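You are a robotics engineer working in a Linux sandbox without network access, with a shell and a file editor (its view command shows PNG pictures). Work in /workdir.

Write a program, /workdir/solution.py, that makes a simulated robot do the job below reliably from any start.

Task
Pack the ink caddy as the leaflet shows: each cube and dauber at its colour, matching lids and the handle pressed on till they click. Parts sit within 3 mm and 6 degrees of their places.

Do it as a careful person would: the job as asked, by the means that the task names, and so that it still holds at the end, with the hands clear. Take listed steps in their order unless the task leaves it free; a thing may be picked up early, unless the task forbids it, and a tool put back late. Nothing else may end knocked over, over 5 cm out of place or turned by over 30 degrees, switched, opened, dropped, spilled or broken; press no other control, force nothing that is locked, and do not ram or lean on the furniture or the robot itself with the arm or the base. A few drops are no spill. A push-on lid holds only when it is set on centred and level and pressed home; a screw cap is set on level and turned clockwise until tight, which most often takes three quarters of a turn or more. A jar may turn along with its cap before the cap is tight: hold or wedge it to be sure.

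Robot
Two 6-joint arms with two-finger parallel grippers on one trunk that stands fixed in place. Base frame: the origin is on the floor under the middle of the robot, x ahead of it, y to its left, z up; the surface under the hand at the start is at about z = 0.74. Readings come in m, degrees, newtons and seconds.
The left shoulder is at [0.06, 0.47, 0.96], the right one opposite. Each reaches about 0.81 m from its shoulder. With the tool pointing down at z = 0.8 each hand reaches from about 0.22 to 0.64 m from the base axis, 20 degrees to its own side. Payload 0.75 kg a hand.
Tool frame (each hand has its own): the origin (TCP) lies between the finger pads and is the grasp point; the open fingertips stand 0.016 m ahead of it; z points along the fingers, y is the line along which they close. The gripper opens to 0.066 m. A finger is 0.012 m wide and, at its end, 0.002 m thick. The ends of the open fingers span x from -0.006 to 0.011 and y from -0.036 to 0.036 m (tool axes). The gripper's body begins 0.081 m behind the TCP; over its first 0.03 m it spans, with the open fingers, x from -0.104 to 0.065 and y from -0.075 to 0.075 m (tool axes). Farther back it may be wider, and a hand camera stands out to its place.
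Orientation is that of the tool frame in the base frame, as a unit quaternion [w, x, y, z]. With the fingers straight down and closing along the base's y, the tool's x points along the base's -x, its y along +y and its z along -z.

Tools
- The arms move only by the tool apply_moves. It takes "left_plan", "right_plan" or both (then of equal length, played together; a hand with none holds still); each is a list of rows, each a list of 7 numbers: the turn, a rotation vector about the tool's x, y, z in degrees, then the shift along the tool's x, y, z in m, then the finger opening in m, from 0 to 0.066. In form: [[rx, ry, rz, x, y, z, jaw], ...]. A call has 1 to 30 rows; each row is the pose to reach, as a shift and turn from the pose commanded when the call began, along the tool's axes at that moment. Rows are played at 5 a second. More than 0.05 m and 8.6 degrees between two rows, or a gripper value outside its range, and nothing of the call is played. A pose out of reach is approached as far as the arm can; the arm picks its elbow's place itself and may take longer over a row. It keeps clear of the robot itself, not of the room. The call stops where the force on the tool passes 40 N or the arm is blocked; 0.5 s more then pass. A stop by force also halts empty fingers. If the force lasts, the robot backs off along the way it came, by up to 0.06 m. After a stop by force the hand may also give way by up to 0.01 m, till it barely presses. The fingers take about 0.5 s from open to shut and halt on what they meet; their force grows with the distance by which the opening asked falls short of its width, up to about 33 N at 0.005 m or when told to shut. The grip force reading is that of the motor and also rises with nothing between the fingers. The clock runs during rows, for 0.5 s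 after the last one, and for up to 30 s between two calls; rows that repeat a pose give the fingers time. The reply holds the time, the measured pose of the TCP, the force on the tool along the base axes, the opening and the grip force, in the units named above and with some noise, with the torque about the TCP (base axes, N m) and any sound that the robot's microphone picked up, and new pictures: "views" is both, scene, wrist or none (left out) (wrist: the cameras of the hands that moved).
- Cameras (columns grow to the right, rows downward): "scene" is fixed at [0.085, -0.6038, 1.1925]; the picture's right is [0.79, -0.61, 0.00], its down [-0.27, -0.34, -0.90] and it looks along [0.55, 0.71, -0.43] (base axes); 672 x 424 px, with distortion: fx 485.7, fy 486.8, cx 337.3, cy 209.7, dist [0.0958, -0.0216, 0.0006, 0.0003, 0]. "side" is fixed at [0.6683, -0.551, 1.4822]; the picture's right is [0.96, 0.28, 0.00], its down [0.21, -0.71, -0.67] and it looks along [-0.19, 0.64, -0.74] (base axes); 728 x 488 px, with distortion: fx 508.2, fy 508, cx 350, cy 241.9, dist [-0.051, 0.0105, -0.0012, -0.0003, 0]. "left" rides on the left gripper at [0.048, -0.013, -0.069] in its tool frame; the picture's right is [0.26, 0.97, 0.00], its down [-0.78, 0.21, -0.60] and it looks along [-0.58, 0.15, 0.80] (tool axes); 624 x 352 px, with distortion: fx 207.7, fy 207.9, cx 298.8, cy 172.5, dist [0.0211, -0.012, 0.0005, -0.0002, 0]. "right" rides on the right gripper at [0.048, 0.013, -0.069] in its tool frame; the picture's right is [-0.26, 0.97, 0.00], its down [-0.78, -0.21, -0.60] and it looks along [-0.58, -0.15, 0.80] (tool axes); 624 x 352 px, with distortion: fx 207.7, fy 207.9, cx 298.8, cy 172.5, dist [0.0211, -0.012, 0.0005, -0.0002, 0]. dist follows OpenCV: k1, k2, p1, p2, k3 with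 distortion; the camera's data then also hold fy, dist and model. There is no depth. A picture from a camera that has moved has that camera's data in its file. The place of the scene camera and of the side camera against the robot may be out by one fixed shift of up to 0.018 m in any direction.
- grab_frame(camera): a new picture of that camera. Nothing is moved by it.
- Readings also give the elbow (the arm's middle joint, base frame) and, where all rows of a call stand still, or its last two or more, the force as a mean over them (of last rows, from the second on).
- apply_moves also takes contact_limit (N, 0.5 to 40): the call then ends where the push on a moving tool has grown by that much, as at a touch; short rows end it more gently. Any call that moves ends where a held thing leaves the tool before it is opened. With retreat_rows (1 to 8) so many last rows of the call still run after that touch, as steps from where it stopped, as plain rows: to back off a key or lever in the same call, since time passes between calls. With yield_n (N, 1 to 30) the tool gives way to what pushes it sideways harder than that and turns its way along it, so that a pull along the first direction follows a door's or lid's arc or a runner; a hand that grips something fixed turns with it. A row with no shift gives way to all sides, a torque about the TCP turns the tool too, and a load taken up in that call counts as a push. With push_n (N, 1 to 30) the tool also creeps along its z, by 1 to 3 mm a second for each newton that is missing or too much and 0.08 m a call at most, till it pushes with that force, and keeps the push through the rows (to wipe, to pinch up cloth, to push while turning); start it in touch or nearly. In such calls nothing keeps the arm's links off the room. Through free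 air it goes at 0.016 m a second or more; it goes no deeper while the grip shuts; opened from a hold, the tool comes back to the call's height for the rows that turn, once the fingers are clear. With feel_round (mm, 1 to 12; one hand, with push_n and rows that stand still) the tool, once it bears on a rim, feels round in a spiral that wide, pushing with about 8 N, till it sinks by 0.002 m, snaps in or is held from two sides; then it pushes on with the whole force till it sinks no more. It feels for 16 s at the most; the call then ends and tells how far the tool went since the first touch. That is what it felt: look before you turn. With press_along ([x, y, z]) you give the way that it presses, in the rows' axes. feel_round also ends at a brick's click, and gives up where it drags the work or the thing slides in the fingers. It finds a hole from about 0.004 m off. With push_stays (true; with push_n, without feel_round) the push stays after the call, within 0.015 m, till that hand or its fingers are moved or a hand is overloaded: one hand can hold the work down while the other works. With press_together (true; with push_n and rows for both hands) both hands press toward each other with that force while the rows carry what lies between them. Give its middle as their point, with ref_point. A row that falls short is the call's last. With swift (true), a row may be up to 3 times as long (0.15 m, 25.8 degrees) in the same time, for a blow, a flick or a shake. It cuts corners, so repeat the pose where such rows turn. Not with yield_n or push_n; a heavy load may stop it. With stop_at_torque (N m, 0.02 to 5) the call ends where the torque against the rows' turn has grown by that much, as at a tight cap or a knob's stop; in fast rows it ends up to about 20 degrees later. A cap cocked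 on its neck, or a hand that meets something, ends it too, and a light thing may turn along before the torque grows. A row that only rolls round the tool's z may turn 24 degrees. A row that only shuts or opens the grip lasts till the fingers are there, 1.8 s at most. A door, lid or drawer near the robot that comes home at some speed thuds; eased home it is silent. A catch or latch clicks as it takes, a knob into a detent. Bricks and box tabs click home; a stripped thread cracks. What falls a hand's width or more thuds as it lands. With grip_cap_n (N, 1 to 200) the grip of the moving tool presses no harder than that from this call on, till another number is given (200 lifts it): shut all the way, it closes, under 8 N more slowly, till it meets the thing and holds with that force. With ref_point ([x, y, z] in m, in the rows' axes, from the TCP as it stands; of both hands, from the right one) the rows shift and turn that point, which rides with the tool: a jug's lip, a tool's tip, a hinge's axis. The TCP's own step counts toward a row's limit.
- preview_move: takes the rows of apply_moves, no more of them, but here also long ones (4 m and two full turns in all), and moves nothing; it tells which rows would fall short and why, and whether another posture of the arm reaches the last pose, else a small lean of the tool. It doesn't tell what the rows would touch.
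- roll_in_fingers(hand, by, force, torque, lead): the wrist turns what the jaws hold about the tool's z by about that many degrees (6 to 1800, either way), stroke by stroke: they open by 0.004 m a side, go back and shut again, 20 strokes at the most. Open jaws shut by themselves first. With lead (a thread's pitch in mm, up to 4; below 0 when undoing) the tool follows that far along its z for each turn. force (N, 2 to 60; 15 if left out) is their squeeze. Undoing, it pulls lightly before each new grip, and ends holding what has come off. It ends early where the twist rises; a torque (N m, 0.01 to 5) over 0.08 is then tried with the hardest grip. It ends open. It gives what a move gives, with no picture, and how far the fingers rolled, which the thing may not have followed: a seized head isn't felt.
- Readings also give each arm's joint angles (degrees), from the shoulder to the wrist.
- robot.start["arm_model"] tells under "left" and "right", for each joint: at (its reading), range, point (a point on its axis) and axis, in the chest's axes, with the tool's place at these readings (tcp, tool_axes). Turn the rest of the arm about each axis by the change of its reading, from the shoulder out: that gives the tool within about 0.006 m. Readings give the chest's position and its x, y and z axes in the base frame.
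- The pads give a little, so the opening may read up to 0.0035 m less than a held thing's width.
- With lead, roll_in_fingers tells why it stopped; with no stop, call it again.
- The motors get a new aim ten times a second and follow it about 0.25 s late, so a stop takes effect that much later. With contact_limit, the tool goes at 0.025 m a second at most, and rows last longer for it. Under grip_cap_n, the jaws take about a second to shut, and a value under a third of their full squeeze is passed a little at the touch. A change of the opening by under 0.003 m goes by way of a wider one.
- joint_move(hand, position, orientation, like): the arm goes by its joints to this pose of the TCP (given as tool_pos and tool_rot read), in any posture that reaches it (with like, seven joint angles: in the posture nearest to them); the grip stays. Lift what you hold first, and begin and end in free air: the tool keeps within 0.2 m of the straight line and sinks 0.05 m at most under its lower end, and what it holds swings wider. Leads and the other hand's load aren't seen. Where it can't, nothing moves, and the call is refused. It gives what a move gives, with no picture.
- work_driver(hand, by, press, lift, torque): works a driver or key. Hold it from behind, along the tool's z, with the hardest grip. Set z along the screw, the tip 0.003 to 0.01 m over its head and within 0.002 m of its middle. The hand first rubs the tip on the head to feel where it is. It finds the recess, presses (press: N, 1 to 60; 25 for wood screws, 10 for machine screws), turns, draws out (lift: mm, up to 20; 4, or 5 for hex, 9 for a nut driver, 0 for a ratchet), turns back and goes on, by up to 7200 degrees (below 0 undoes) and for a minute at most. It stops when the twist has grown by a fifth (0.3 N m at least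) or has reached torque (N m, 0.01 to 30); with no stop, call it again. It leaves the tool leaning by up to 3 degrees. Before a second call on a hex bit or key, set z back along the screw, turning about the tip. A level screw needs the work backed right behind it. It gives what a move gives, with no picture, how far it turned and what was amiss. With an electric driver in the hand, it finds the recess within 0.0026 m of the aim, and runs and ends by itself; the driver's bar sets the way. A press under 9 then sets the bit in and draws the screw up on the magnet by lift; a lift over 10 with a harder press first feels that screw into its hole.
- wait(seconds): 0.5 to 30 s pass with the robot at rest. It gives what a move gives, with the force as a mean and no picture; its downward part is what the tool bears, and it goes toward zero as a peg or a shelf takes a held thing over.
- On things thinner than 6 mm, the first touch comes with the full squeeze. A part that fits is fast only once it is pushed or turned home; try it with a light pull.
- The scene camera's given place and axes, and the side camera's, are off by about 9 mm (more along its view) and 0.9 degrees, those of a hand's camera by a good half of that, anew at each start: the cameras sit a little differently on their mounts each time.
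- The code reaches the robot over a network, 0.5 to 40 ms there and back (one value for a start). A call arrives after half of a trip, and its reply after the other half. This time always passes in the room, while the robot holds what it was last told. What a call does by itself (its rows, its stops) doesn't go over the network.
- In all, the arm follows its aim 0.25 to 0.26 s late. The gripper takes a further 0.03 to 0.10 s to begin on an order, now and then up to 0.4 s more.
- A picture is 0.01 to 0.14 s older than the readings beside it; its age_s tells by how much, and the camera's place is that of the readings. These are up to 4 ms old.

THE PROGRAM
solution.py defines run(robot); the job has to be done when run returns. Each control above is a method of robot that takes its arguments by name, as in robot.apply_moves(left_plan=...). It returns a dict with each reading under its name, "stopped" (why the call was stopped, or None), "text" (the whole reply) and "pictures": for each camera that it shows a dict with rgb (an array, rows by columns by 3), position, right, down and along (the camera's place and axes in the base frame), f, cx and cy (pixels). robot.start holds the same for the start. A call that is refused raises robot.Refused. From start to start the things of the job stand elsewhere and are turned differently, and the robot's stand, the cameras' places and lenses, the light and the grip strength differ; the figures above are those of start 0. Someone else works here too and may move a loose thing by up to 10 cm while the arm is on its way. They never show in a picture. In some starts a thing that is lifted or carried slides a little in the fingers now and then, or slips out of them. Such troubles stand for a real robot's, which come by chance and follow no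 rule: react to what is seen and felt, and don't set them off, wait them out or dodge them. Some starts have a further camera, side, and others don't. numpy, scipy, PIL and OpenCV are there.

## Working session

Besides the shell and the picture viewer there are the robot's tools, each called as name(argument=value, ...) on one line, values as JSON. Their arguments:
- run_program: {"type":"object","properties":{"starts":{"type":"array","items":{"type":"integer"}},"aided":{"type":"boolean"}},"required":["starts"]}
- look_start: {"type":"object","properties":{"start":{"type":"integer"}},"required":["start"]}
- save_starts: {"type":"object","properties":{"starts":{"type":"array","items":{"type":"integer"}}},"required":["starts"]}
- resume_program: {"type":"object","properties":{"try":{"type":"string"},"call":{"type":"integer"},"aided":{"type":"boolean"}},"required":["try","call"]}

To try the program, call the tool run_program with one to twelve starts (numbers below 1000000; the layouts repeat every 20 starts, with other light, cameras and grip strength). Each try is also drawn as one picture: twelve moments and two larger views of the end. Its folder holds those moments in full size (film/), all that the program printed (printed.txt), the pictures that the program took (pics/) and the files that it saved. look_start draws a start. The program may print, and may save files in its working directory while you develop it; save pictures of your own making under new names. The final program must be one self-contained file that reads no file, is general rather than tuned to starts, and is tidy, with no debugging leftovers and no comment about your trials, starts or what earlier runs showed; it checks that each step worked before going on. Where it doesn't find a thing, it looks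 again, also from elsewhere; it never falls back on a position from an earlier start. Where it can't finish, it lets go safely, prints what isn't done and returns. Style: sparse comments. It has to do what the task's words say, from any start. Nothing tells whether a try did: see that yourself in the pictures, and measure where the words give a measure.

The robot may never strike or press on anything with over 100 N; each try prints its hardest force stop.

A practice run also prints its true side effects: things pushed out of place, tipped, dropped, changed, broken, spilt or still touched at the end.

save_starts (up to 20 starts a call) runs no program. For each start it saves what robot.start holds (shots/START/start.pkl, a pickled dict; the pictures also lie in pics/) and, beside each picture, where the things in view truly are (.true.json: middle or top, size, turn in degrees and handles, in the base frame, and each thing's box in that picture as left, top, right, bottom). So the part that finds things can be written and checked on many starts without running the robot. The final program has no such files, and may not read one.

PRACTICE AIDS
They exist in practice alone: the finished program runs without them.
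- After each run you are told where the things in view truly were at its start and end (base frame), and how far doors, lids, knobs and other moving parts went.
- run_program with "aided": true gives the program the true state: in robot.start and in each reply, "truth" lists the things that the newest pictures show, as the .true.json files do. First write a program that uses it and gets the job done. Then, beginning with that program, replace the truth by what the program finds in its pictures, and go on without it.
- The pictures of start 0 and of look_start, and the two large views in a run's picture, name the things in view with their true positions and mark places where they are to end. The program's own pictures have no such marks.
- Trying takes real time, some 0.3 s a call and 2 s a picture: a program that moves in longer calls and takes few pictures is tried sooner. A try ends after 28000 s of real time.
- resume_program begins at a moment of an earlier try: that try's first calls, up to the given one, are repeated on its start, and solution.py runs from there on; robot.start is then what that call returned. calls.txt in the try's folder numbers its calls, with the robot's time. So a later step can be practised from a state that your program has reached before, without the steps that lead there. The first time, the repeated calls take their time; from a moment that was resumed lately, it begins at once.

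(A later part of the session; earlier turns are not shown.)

```bash
cd /workdir; mkdir -p v; python3 -c "
import cv2,numpy as np
for k in range(0,20,6):
    ims=[]
    for s in range(k,min(k+6,20)):
        im=cv2.imread(f'shots/{s}/pics/000_side.png')
        im=cv2.resize(im,(728,488)); cv2.putText(im,str(s),(10,30),0,1,(0,255,255),2); ims.append(im)
    while len(ims)<6: ims.append(ims[0]*0)
    cv2.imwrite(f'v/side{k}.png',np.vstack([np.hstack(ims[i:i+2]) for i in (0,2,4)]))
"
```

```text
(no output)
```

View /workdir/v/side0.png

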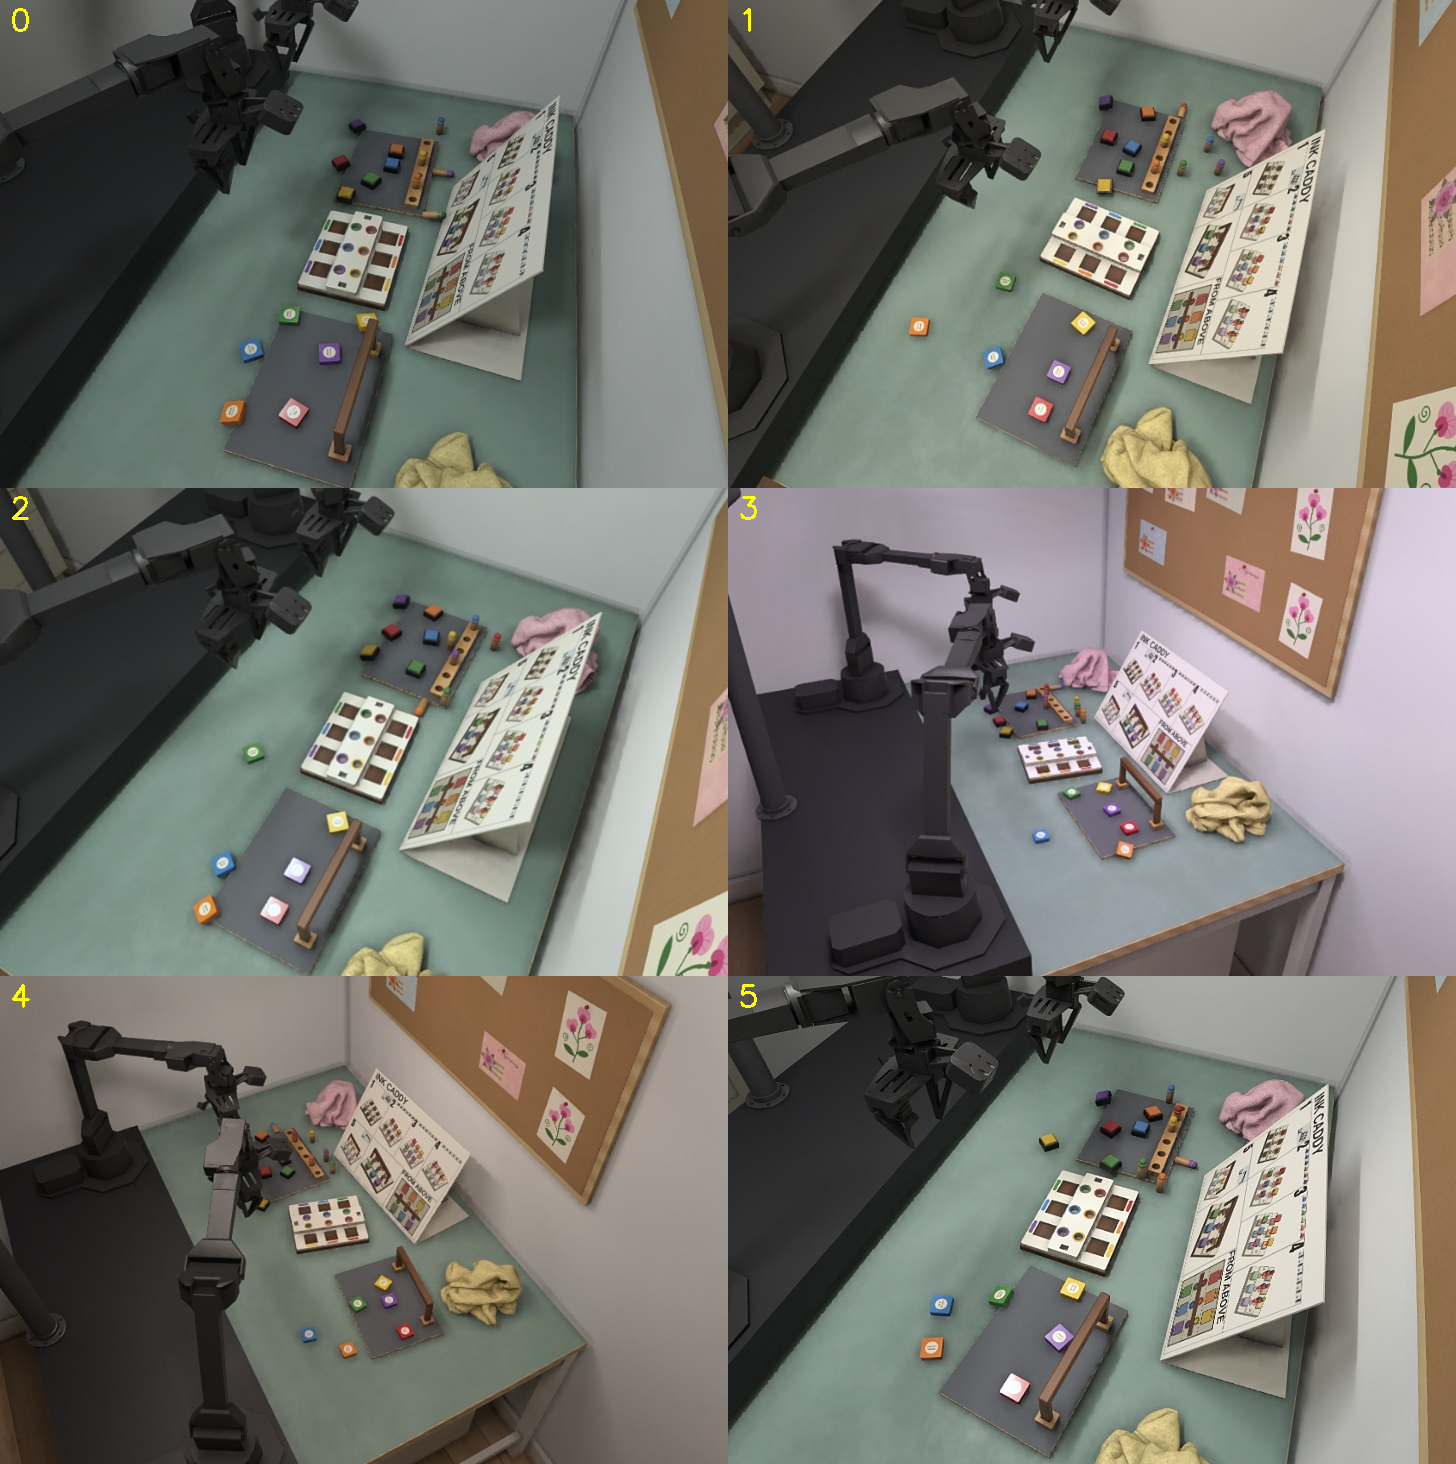

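View /workdir/v/side6.png

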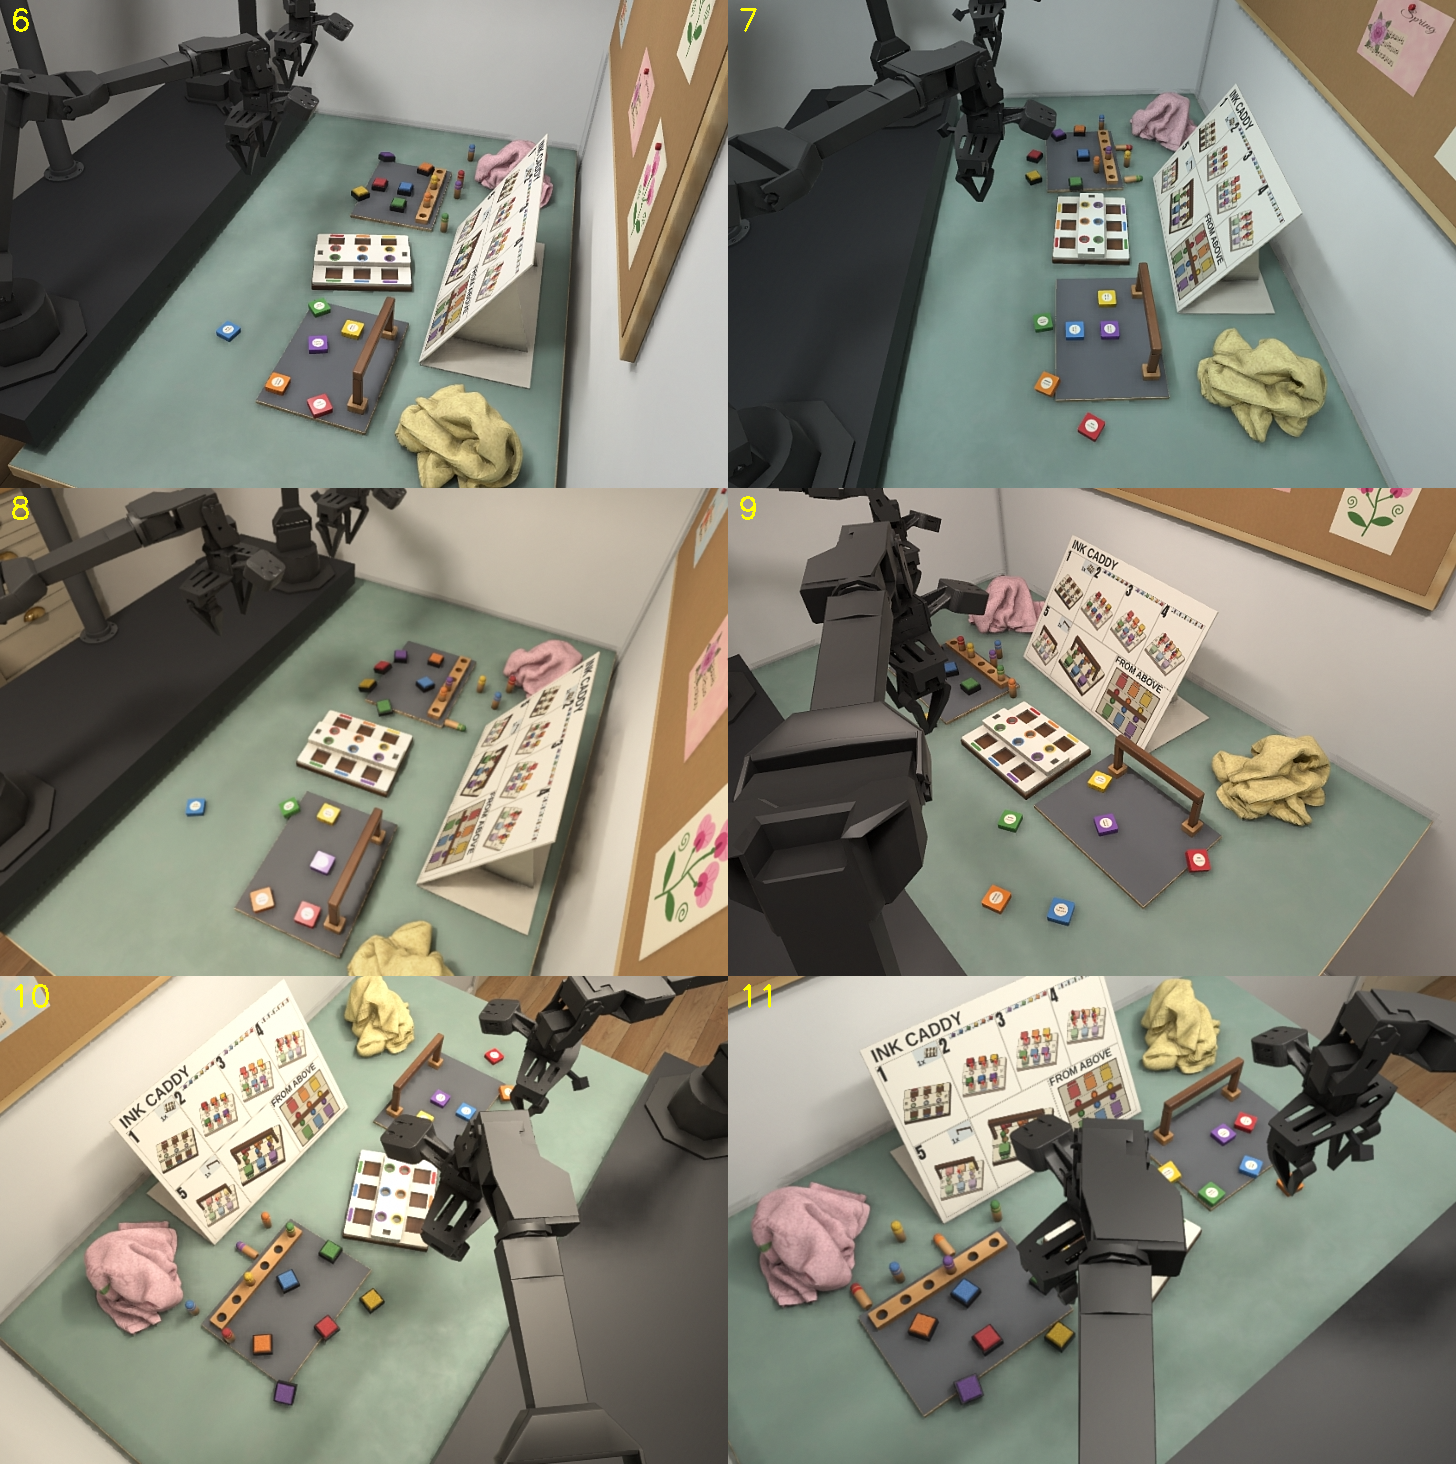

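```bash
cd /workdir; python3 - <<'E'
import json,glob,sys,pickle
for s in range(20):
    T={}
    for f in glob.glob(f'shots/{s}/pics/*.true.json'):
        for t in json.load(open(f))['things']: T[t['name']]=t
    d=pickle.load(open(f'shots/{s}/start.pkl','rb'))
    c=T['weighted ink caddy']
    print(s,len(T),c['centre'],c['yaw'],' D:',[(n[:2],T[n]['centre'][:2],T[n]['tilt']) for n in T if 'dauber' in n and (T[n]['tilt']>0 or T[n]['centre'][0]>.68)], [(k,p['rgb'].shape[:2],p['f']) for k,p in d['pictures'].items() if k in('left','right')])
E
```

```text
0 16 [0.518, 0.055, 0.756] -90.0  D: [('re', [0.763, 0.341], 0), ('gr', [0.643, 0.206], 76), ('pu', [0.639, 0.35], 90)] [('right', (352, 624), 207.7), ('left', (352, 624), 207.7)]
1 16 [0.544, 0.035, 0.756] 175.0  D: [('re', [0.607, 0.466], 90), ('bl', [0.692, 0.37], 0), ('pu', [0.73, 0.311], 0)] [('right', (352, 624), 207.7), ('left', (352, 624), 207.7)]
2 16 [0.519, 0.04, 0.756] -86.0  D: [('or', [0.584, 0.176], 90)] [('right', (352, 624), 207.7), ('left', (352, 624), 207.7)]
3 16 [0.498, 0.048, 0.756] 171.0  D: [('bl', [0.653, 0.444], 90)] [('right', (352, 624), 207.7), ('left', (352, 624), 207.7)]
4 16 [0.539, 0.048, 0.756] 164.0  D: [('bl', [0.571, 0.486], 90)] [('right', (352, 624), 207.7), ('left', (352, 624), 207.7)]
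5 16 [0.507, 0.002, 0.756] -89.0  D: [('pu', [0.65, 0.227], 90)] [('right', (352, 624), 207.7), ('left', (352, 624), 207.7)]
6 16 [0.51, -0.006, 0.756] 16.0  D: [] [('right', (352, 624), 207.7), ('left', (352, 624), 207.7)]
7 16 [0.531, 0.058, 0.756] 85.0  D: [('re', [0.65, 0.374], 90), ('gr', [0.655, 0.234], 90)] [('right', (352, 624), 207.7), ('left', (352, 624), 207.7)]
8 16 [0.486, 0.037, 0.756] 5.0  D: [('re', [0.717, 0.387], 0), ('gr', [0.644, 0.21], 90), ('bl', [0.703, 0.315], 0)] [('right', (352, 624), 207.7), ('left', (352, 624), 207.7)]
9 16 [0.513, 0.035, 0.756] -88.0  D: [] [('right', (352, 624), 207.7), ('left', (352, 624), 207.7)]
10 16 [0.485, 0.001, 0.756] 114.0  D: [('pu', [0.651, 0.252], 90)] [('right', (352, 624), 207.7), ('left', (352, 624), 207.7)]
11 16 [0.486, 0.059, 0.756] 16.0  D: [('re', [0.653, 0.44], 90), ('or', [0.651, 0.292], 90), ('ye', [0.708, 0.339], 0)] [('right', (352, 624), 207.7), ('left', (352, 624), 207.7)]
12 16 [0.507, 0.059, 0.756] -106.0  D: [('bl', [0.696, 0.375], 0)] [('right', (352, 624), 207.7), ('left', (352, 624), 207.7)]
13 16 [0.494, 0.052, 0.756] -93.0  D: [('re', [0.701, 0.383], 0), ('ye', [0.722, 0.341], 0), ('gr', [0.662, 0.272], 90)] [('right', (352, 624), 207.7), ('left', (352, 624), 207.7)]
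14 16 [0.505, 0.051, 0.756] -81.0  D: [('bl', [0.593, 0.485], 90)] [('right', (352, 624), 207.7), ('left', (352, 624), 207.7)]
15 16 [0.518, 0.014, 0.756] -95.0  D: [('bl', [0.721, 0.308], 0)] [('right', (352, 624), 207.7), ('left', (352, 624), 207.7)]
16 16 [0.512, 0.047, 0.756] -92.0  D: [] [('right', (352, 624), 207.7), ('left', (352, 624), 207.7)]
17 16 [0.518, 0.055, 0.756] -90.0  D: [('gr', [0.608, 0.175], 90)] [('right', (352, 624), 207.7), ('left', (352, 624), 207.7)]
18 16 [0.497, 0.048, 0.756] -85.0  D: [] [('right', (352, 624), 207.7), ('left', (352, 624), 207.7)]
19 16 [0.502, 0.064, 0.756] -95.0  D: [('or', [0.581, 0.177], 66), ('gr', [0.654, 0.238], 90), ('bl', [0.767, 0.334], 0)] [('right', (352, 624), 207.7), ('left', (352, 624), 207.7)]
```

```bash
cd /workdir; python3 -c "
import cv2,numpy as np
im=cv2.imread('shots/11/pics/000_side.png'); print(im.shape)
cv2.imwrite('v/a.png',cv2.resize(im[0:260,110:430],None,fx=4,fy=4,interpolation=cv2.INTER_CUBIC))
ims=[]
for s in range(12,20):
    im=cv2.imread(f'shots/{s}/pics/000_side.png'); im=cv2.resize(im,(728,488)); cv2.putText(im,str(s),(10,30),0,1,(0,255,255),2); ims.append(im)
cv2.imwrite('v/b.png',np.vstack([np.hstack(ims[i:i+2]) for i in (0,2,4,6)]))
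"
```

```text
(488, 728, 3)
```

View /workdir/v/a.png

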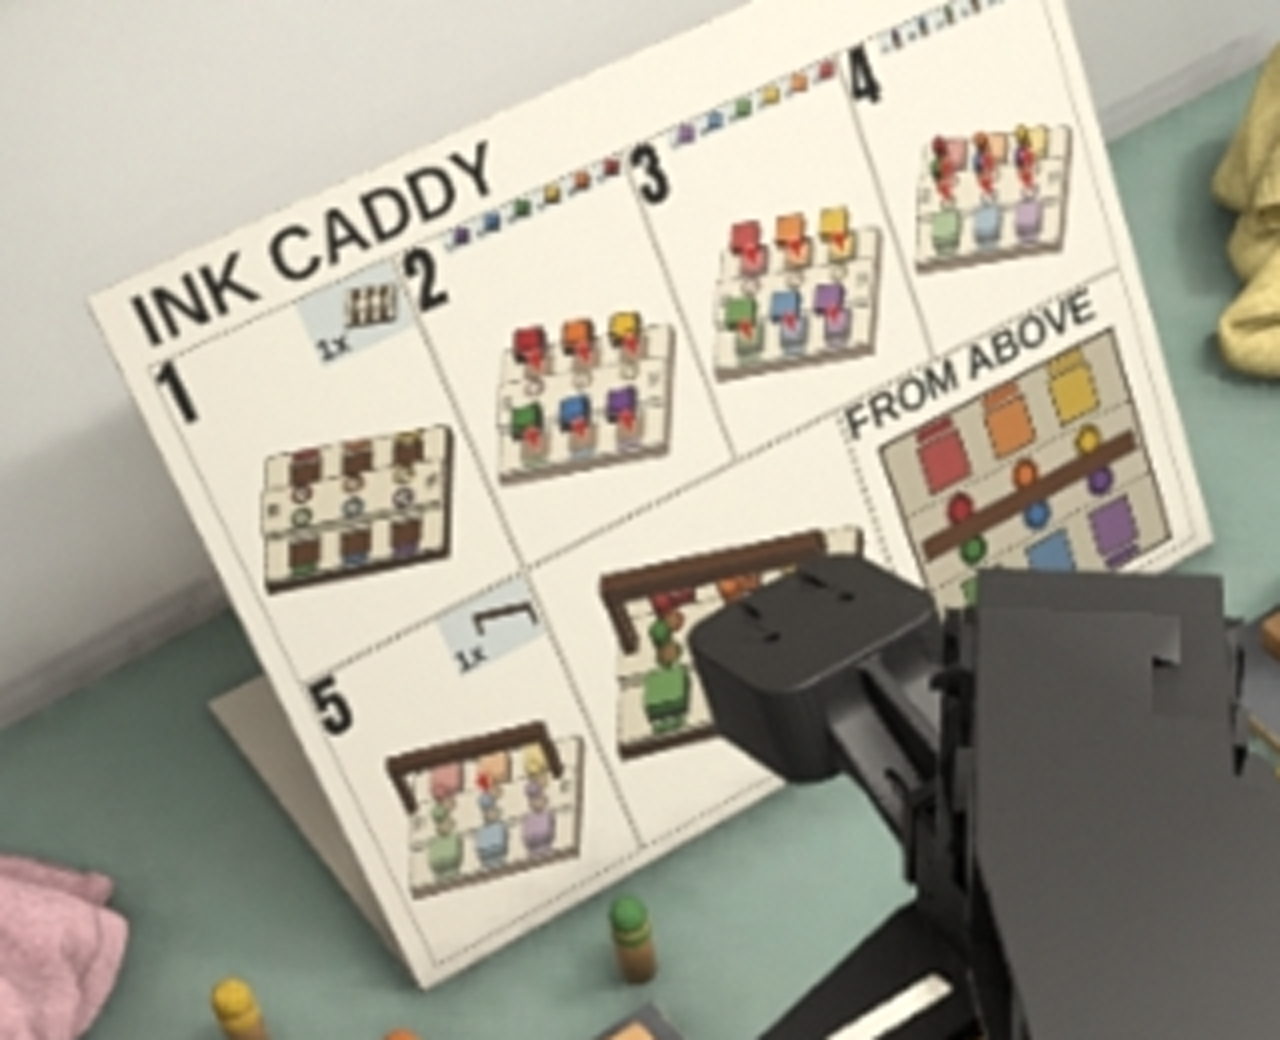

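View /workdir/v/b.png

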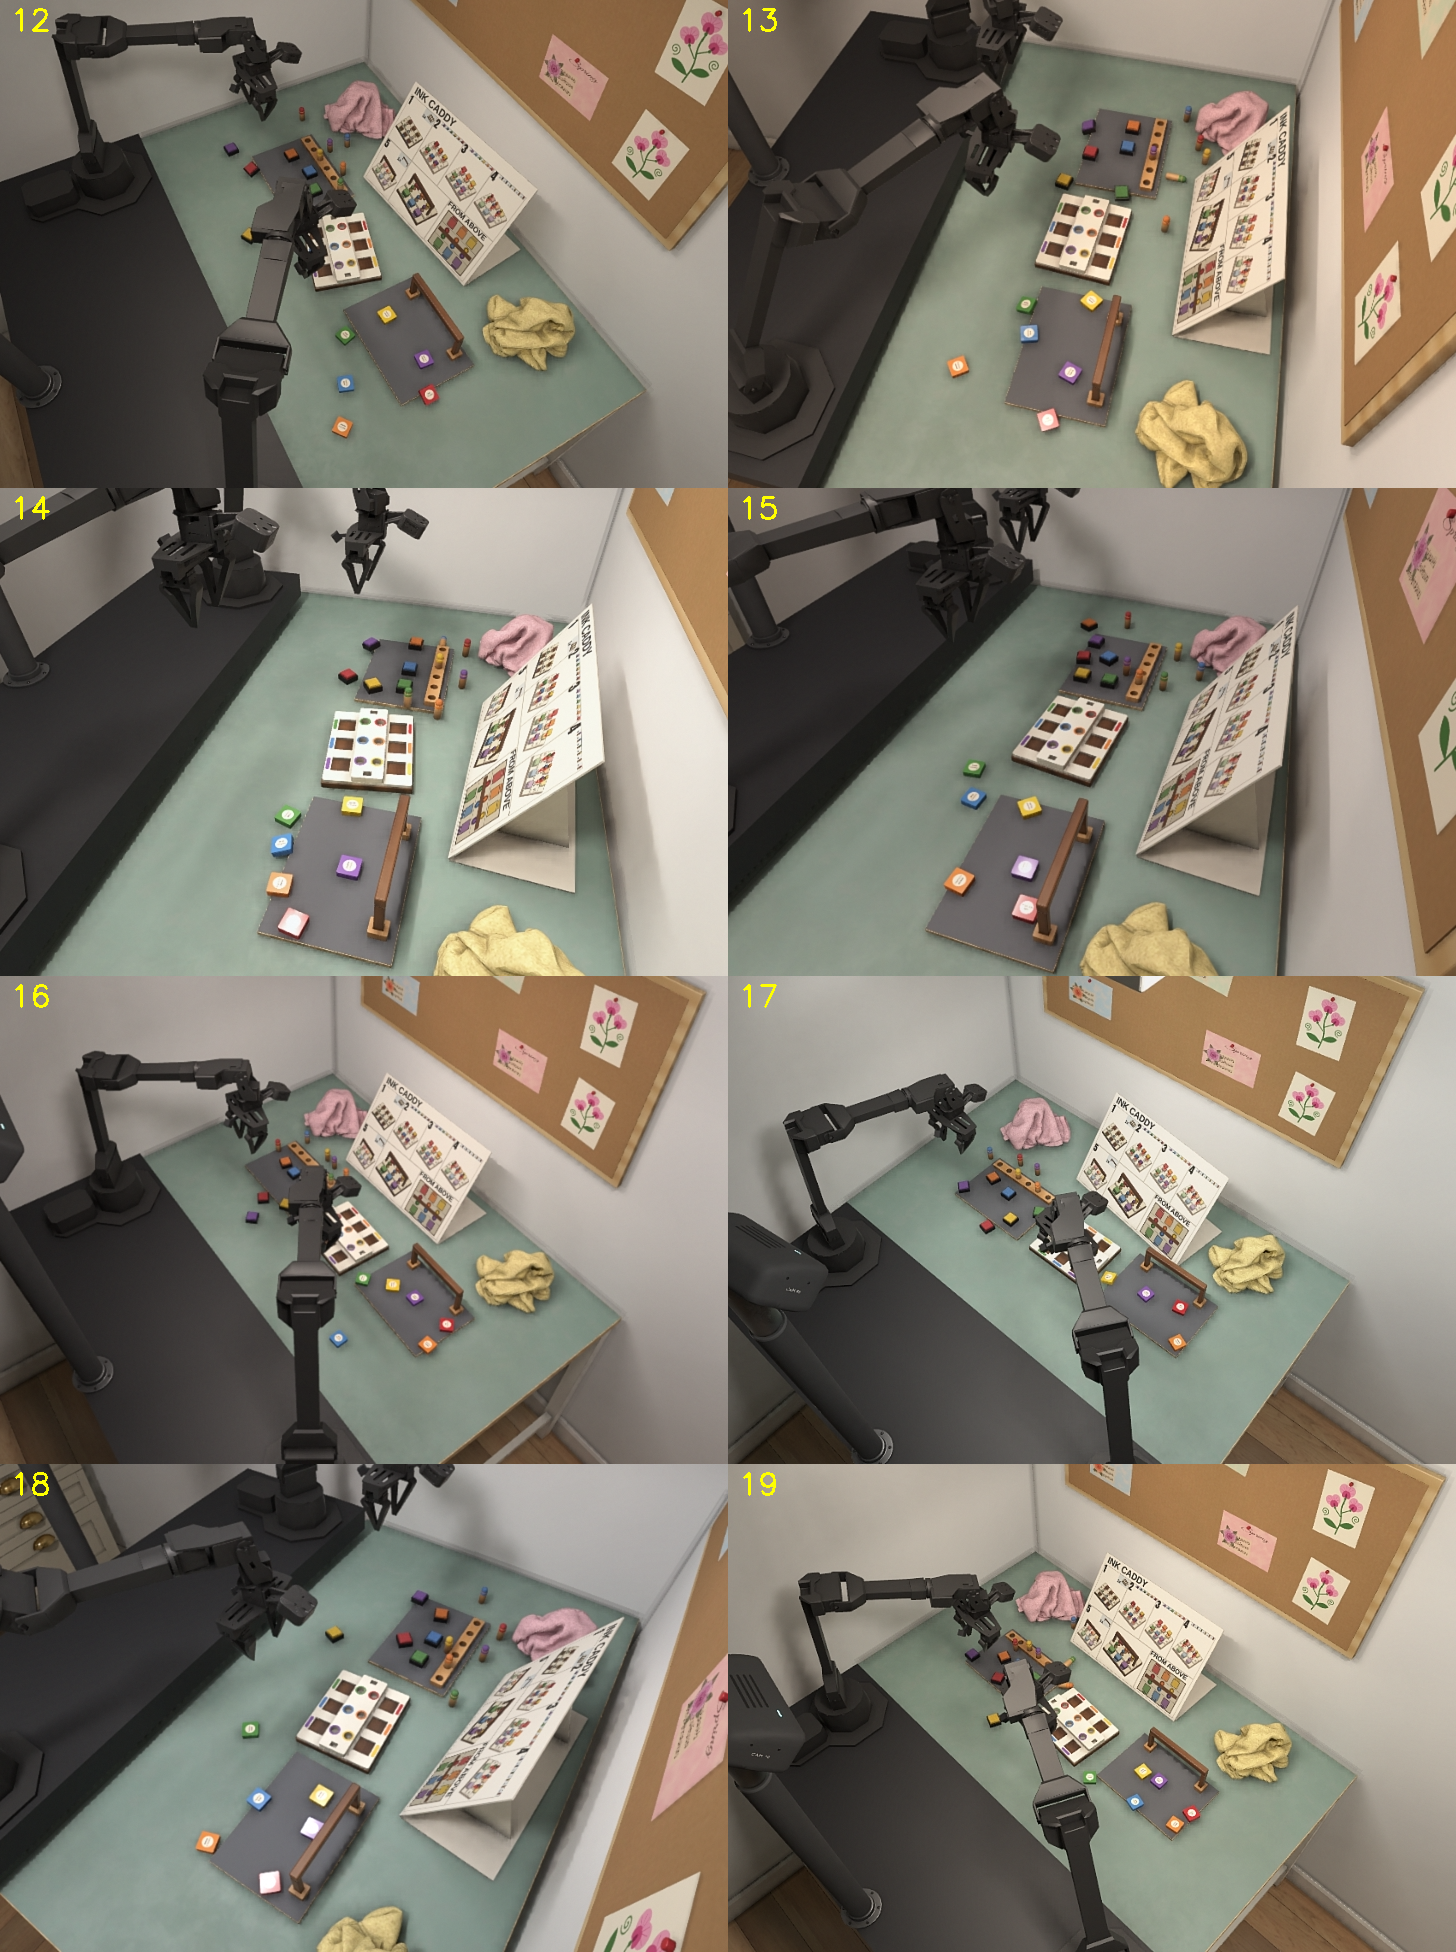

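```bash
cd /workdir; cat > solution.py <<'E'
import numpy as np, pickle, os, time, sys
from scipy.spatial.transform import Rotation as Rot
def q2R(q): return Rot.from_quat([q[1],q[2],q[3],q[0]]).as_matrix()
DOWN=np.diag([-1.,1,-1])
def Rz(a): return Rot.from_euler('z',a,degrees=True).as_matrix()
def Ry(a): return Rot.from_euler('y',a,degrees=True).as_matrix()
def run(robot):
    print(os.getcwd(), os.listdir('.'), sys.version, os.cpu_count())
    S={'r':robot.start}; log=[]
    def go(h,p,R,jaw=0.066,views='wrist'):
        r=S['r']; p0=np.array(r[h+'_tool_pos']); R0=q2R(r[h+'_tool_rot'])
        d=R0.T@(np.array(p)-p0); w=Rot.from_matrix(R0.T@R).as_rotvec(degrees=True)
        n=int(max(np.linalg.norm(d)/0.03,np.linalg.norm(w)/7,1))+1
        rows=[[*(w*k/n),*(d*k/n),jaw] for k in range(1,n+1)]
        rows+= [rows[-1]]*2
        t=time.time()
        r=robot.apply_moves(**{h+'_plan':[[float(x) for x in q] for q in rows]},views=views); S['r']=r
        print(h,np.round(p,3),'->',r[h+'_tool_pos'],Rot.from_matrix(q2R(r[h+'_tool_rot'])@R.T).as_rotvec(degrees=True).round(1),r[h+'_joint angles'],r[h+'_contact_force'],r['stopped'],round(time.time()-t,1))
        log.append(r)
        return r
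    r=go('right',[0.35,-0.3,0.98],DOWN,views='none')
    print(r['text']); print({k:v for k,v in r.items() if k not in('text','pictures')})
    go('left',[0.46,0.055,0.90],DOWN)
    go('left',[0.48,0.055,0.84],DOWN)
    go('left',[0.48,0.055,0.84],DOWN,jaw=0.033)
    go('left',[0.48,0.055,0.84],DOWN,jaw=0.0)
    go('left',[0.54,0.055,0.84],DOWN@Ry(-20),jaw=0.0)
    go('left',[0.50,0.055,0.86],DOWN@Ry(20),jaw=0.0)
    go('left',[0.54,0.1,0.81],DOWN,jaw=0.066)
    go('left',[0.52,0.1,0.90],DOWN,jaw=0.066)
    go('left',[0.50,0.3,0.88],DOWN,jaw=0.066)
    go('left',[0.56,0.3,0.84],DOWN,jaw=0.066)
    go('left',[0.45,0.3,0.80],DOWN,jaw=0.066)
    go('left',[0.40,0.3,0.98],DOWN,jaw=0.066,views='none')
    go('right',[0.48,-0.2,0.92],DOWN)
    go('right',[0.50,-0.26,0.80],DOWN)
    go('right',[0.50,-0.26,0.92],DOWN,views='both')
    pickle.dump(log,open('log.pkl','wb'))
E
```

```text
(no output)
```

run_program(starts=[0], aided=true)

```text
start 0: the program ran to its end; ended at 29 s after 16 calls; force stops 0; side effects: none; picture: runs/002_start0/film.png
truly, at the start (base frame, m): weighted ink caddy middle [0.518, 0.055, 0.756], turned -90.0 degrees; red ink cube middle [0.41, 0.31, 0.755], turned 129.0 degrees; red dauber middle [0.763, 0.341, 0.764], turned -71.0 degrees; orange ink cube middle [0.523, 0.382, 0.759], turned -88.0 degrees; orange dauber middle [0.59, 0.271, 0.773], turned -88.0 degrees; yellow ink cube middle [0.454, 0.207, 0.759], turned -1.0 degrees; yellow dauber middle [0.588, 0.351, 0.773], turned -88.0 degrees; green ink cube middle [0.493, 0.267, 0.759], turned -20.0 degrees; green dauber middle [0.643, 0.206, 0.753], turned 134.0 degrees; blue ink cube middle [0.524, 0.33, 0.759], turned -88.0 degrees; blue dauber middle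 [0.604, 0.504, 0.764], turned 123.0 degrees; purple ink cube middle [0.408, 0.457, 0.756], turned 43.0 degrees; purple dauber middle [0.639, 0.35, 0.748], turned -84.0 degrees; red lid middle [0.515, -0.271, 0.754], turned 75.0 degrees; orange lid middle [0.428, -0.295, 0.752], turned -80.0 degrees; yellow lid middle [0.578, -0.083, 0.752], turned -153.0 degrees
truly, at the end (base frame, m): weighted ink caddy middle [0.518, 0.055, 0.756], turned -90.0 degrees; red ink cube middle [0.41, 0.31, 0.755], turned 129.0 degrees; red dauber middle [0.763, 0.341, 0.764], turned -71.0 degrees; orange ink cube middle [0.523, 0.382, 0.759], turned -88.0 degrees; orange dauber middle [0.59, 0.271, 0.773], turned -88.0 degrees; yellow ink cube middle [0.454, 0.207, 0.759], turned -1.0 degrees; yellow dauber middle [0.588, 0.351, 0.773], turned -88.0 degrees; green ink cube middle [0.493, 0.267, 0.759], turned -20.0 degrees; green dauber middle [0.643, 0.206, 0.753], turned 134.0 degrees; blue ink cube middle [0.524, 0.33, 0.759], turned -88.0 degrees; blue dauber middle [0.604, 0.504, 0.764], turned 123.0 degrees; purple ink cube middle [0.408, 0.457, 0.756], turned 43.0 degrees; purple dauber middle [0.639, 0.35, 0.748], turned -84.0 degrees; red lid middle [0.515, -0.271, 0.754], turned 75.0 degrees; orange lid middle [0.428, -0.295, 0.752], turned -80.0 degrees; yellow lid middle [0.578, -0.083, 0.752], turned -153.0 degrees
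 [0.737, 0.759]}, {'name': 'red lid', 'centre': [0.515, -0.271, 0.754], 'size': [0.033, 0.033, 0.011], 'yaw': 75.0, 'tilt': 0, 'foot_top_z': [0.749, 0.76]}, {'name': 'orange lid', 'centre': [0.428, -0.295, 0.752], 'size': [0.033, 0.033, 0.011], 'yaw': -80.0, 'tilt': 21, 'foot_top_z': [0.74, 0.764]}, {'name': 'yellow lid', 'centre': [0.578, -0.083, 0.752], 'size': [0.033, 0.033, 0.011], 'yaw': -153.0, 'tilt': 18, 'foot_top_z': [0.74, 0.765]}]}
left [0.46  0.055 0.9  ] -> [0.4609, 0.0562, 0.9001] [0.5 0.3 0. ] [45.9, 54.2, 0.0, 33.4, 0.0, 92.9, 45.8] [-9.7, 11.3, -2.0] None 3.1
left [0.48  0.055 0.84 ] -> [0.4786, 0.0535, 0.8406] [0.  0.1 0. ] [44.9, 60.9, 0.0, 31.7, 0.1, 87.5, 44.8] [-10.3, 9.9, 0.3] None 1.9
left [0.48  0.055 0.84 ] -> [0.4796, 0.0538, 0.8408] [ 0.  -0.1  0.1] [44.8, 60.9, 0.0, 31.7, -0.1, 87.4, 44.8] [-7.5, 7.9, 0.9] None 1.9
left [0.48  0.055 0.84 ] -> [0.4821, 0.0547, 0.8399] [-0.5 -0.3  0.2] [44.5, 60.9, 0.0, 31.9, 0.1, 86.8, 44.6] [1.2, -1.7, 1.3] None 1.8
left [0.54  0.055 0.84 ] -> [0.537, 0.0599, 0.8165] [ 1.7  1.7 -0.3] [45.1, 60.5, 0.0, 39.0, -15.0, 69.0, 48.4] [5.3, -5.3, -2.1] None 2.2
left [0.5   0.055 0.86 ] -> [0.5291, 0.0542, 0.8537] [ -0.6 -30.4  -0.2] [43.7, 68.2, 0.0, 15.4, -6.7, 88.4, 43.0] [-3.8, 4.4, 0.4] None 1.8
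left [0.54 0.1  0.81] -> [0.5363, 0.0934, 0.8155] [-0.1 -1.7  0. ] [38.6, 71.0, 0.0, 16.4, -0.9, 91.3, 38.6] [-5.7, 3.3, 1.2] None 1.6
left [0.52 0.1  0.9 ] -> [0.5179, 0.1035, 0.8734] [1.5 1.9 0. ] [38.7, 66.3, 0.0, 14.8, 0.0, 101.5, 38.6] [1.3, -1.9, -2.5] None 2.2
left [0.5  0.3  0.88] -> [0.5006, 0.2966, 0.8857] [-1.1 -0.2  0.1] [21.1, 27.9, 0.0, 84.0, 1.1, 67.5, 20.7] [9.4, -3.7, 0.2] None 2.9
left [0.56 0.3  0.84] -> [0.5608, 0.2985, 0.8543] [-1.  -1.3  0.1] [18.7, 40.4, 0.0, 68.2, 0.6, 69.9, 18.6] [-9.8, 2.9, -0.1] None 1.5
left [0.45 0.3  0.8 ] -> [0.4502, 0.3042, 0.7898] [ 0.9  1.  -0.1] [23.2, 30.5, 0.0, 101.0, -0.6, 49.8, 23.5] [7.5, -2.6, -3.0] None 2.4
left [0.4  0.3  0.98] -> [0.3975, 0.3029, 0.9772] [ 0.2  0.2 -0.2] [26.4, 5.4, 0.0, 99.3, -0.1, 75.6, 26.2] [-0.1, 0.4, -4.6] None 1.4
right [ 0.48 -0.2   0.92] -> [0.4805, -0.2, 0.9282] [ 0.7 -0.6  0.1] [32.6, 30.4, 0.0, 71.3, 0.3, 77.5, 32.4] [-6.8, -5.0, -1.7] None 2.5
right [ 0.5  -0.26  0.8 ] -> [0.5026, -0.2583, 0.8038] [ 0.  -0.5  0.3] [25.6, 38.2, 0.0, 83.0, -0.2, 58.5, 25.5] [-3.8, -2.4, 1.0] None 2.4
right [ 0.5  -0.26  0.92] -> [0.4953, -0.2611, 0.897] [-1.   2.2  0. ] [25.6, 30.9, 0.0, 76.6, 0.1, 75.0, 25.5] [-0.2, 0.5, -3.4] None 2.7
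```

```bash
cd /workdir; ls runs/002_start0 runs/002_start0/*/; head -c 2500 runs/002_start0/printed.txt; echo; cat runs/002_start0/calls.txt | cut -c1-200 | head -8
```

```text
runs/002_start0:
calls.txt
film
film.png
log.pkl
pics
printed.txt
solution.py

runs/002_start0/film/:
00_0s.png
01_6s.png
02_6s.png
03_12s.png
04_12s.png
05_18s.png
06_18s.png
07_23s.png
08_23s.png
09_29s.png
10_29s.png
11_29s.png

runs/002_start0/pics/:
000_left.json
000_left.png
000_right.json
000_right.png
000_scene.json
000_scene.png
000_side.json
000_side.png
002_left.json
002_left.png
004_left.json
004_left.png
005_left.json
005_left.png
006_left.json
006_left.png
007_left.json
007_left.png
009_left.json
009_left.png
010_left.json
010_left.png
011_left.json
011_left.png
012_left.json
012_left.png
014_left.json
014_left.png
015_left.json
015_left.png
018_right.json
018_right.png
019_right.json
019_right.png
020_right.json
020_right.png
020_scene.json
020_scene.png
/workdir/runs/002_start0 ['.link', 'solution.py', 'printed.txt', 'pics'] 3.13.15 (main, Aug  5 2026, 12:25:43) [GCC 15.3.0] 2
right [ 0.35 -0.3   0.98] -> [0.3496, -0.2987, 0.9758] [ 0.1  0.8 -0.2] [30.3, -1.6, 0.0, 108.2, 0.6, 74.0, 30.3] [6.1, 3.9, 1.0] None 2.3
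t: 2.8
left_tool_pos: [0.3431, 0.2387, 1.0252]
left_tool_rot: [-0.004, 0.001, 1.0, 0.003]
left_contact_force: [-0.5, 0.9, -0.5]
left_mean force: [-0.23, 0.03, -0.22]
left_torque: [-0.02, 0.0, -0.05]
left_width: 0.0661
left_finger_force: 0.0
left_joint angles: [39.2, 2.0, 0.0, 94.3, 0.1, 84.5, 39.1]
left_elbow: [0.1151, 0.4268, 1.2563]
right_tool_pos: [0.3496, -0.2987, 0.9758]
right_tool_rot: [-0.007, 0.002, 1.0, 0.001]
right_contact_force: [6.1, 3.9, 1.0]
right_mean force: [5.35, 3.32, 0.88]
right_torque: [-0.09, 0.07, 0.02]
right_width: 0.066
right_finger_force: 0.2
right_joint angles: [30.3, -1.6, 0.0, 108.2, 0.6, 74.0, 30.3]
right_elbow: [0.1035, -0.4464, 1.2622]
right joints allow a turn about the tool's z of: [140.0, -200.0]
chest position: [-0.0001, -0.0001, 0.96]
chest axes: [[1.0, 0.0, 0.0], [0.0, 1.0, 0.0], [0.0, 0.0, 1.0]]
{'stopped': None, 't': 2.8, 'left_tool_pos': [0.3431, 0.2387, 1.0252], 'left_tool_rot': [-0.004, 0.001, 1.0, 0.003], 'left_contact_force': [-0.5, 0.9, -0.5], 'left_mean force': [-0.23, 0.03, -0.22], 'left_torque': [-0.02, 0.0, -0.05], 'left_width': 0.0661, 'left_finger_force': 0.0, 'left_joint angles': [39.2, 2.0, 0.0, 94.3, 0.1, 84.5, 39.1], 'left_elbow': [0.1151, 0.4268, 1.2563], 'right_tool_pos': [0.3496, -0.2987, 0.9758], 'right_tool_rot': [-0.007, 0.002, 1.0, 0.001], 'right_contact_force': [6.1, 3.9, 1.0], 'right_mean force': [5.35, 3.32, 0.88], 'right_torque': [-0.09, 0.07, 0.02], 'right_width': 0.066, 'right_finger_force': 0.2, 'right_joint angles': [30.3, -1.6, 0.0, 108.2, 0.6, 74.0, 30.3], 'right_elbow': [0.1035, -0.4464, 1.2622], "right joints allow a turn about the tool's z of": [140.0, -200.0], 'chest position': [-0.0001, -0.0001, 0.96], 'chest axes': [[1.0, 0.0, 0.0], [0.0, 1.0, 0.0], [0.0, 0.0, 1.0]], 'truth': [{'name': 'weighted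 ink caddy', 'centre': [0.518, 0.055, 0.756], 'size': [0.2, 0.164, 0.032], 'yaw': -90.0, 'tilt': 0, 'foot_top_z': [0.74, 0.772]}, {'name': 'red ink cube', 'centre': [0.41, 0.31, 0.755], 'size': [0.033, 0.033, 0.02], 'yaw': 129.0, 'tilt': 15, 'foot_top_z': [0.74, 0.771]}, {'name': 'red dauber', 'centre': [0.763, 0.341, 0.764], 'size': [0.016, 0.016, 0.048], 'yaw': -71.0, 'tilt': 0, 'foot_top_z': [0.74, 0.788]}, {'name': 'orange in
1 2.8 s apply_moves
2 5.5 s apply_moves
3 7.1 s apply_moves
4 8.4 s apply_moves
5 9.8 s apply_moves
6 11.5 s apply_moves
7 12.4 s apply_moves
8 13.6 s apply_moves
```

```bash
cd /workdir; cat > mont.py <<'E'
import cv2,numpy as np,sys,os
def mont(files,out,cols=2,scale=1.0):
    ims=[]
    for f in files:
        im=cv2.imread(f) if isinstance(f,str) else f
        im=cv2.resize(im,None,fx=scale,fy=scale,interpolation=cv2.INTER_CUBIC if scale>1 else cv2.INTER_AREA)
        if isinstance(f,str): cv2.putText(im,os.path.basename(f)[:-4],(5,15),0,.5,(0,255,255),1)
        ims.append(im)
    H=max(i.shape[0] for i in ims); W=max(i.shape[1] for i in ims)
    ims=[np.pad(i,((0,H-i.shape[0]),(0,W-i.shape[1]),(0,0))) for i in ims]
    while len(ims)%cols: ims.append(ims[0]*0)
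    cv2.imwrite(out,np.vstack([np.hstack(ims[i:i+cols]) for i in range(0,len(ims),cols)]))
if __name__=='__main__': mont(sys.argv[4:],sys.argv[1],int(sys.argv[2]),float(sys.argv[3]))
E
P=runs/002_start0/pics; python3 mont.py v/a.png 2 1.2 $P/002_left.png $P/004_left.png $P/005_left.png $P/006_left.png $P/007_left.png $P/010_left.png;  python3 mont.py v/b.png 2 1.2 $P/012_left.png $P/014_left.png $P/015_left.png $P/018_right.png $P/019_right.png $P/020_right.png
```

```text
(no output)
```

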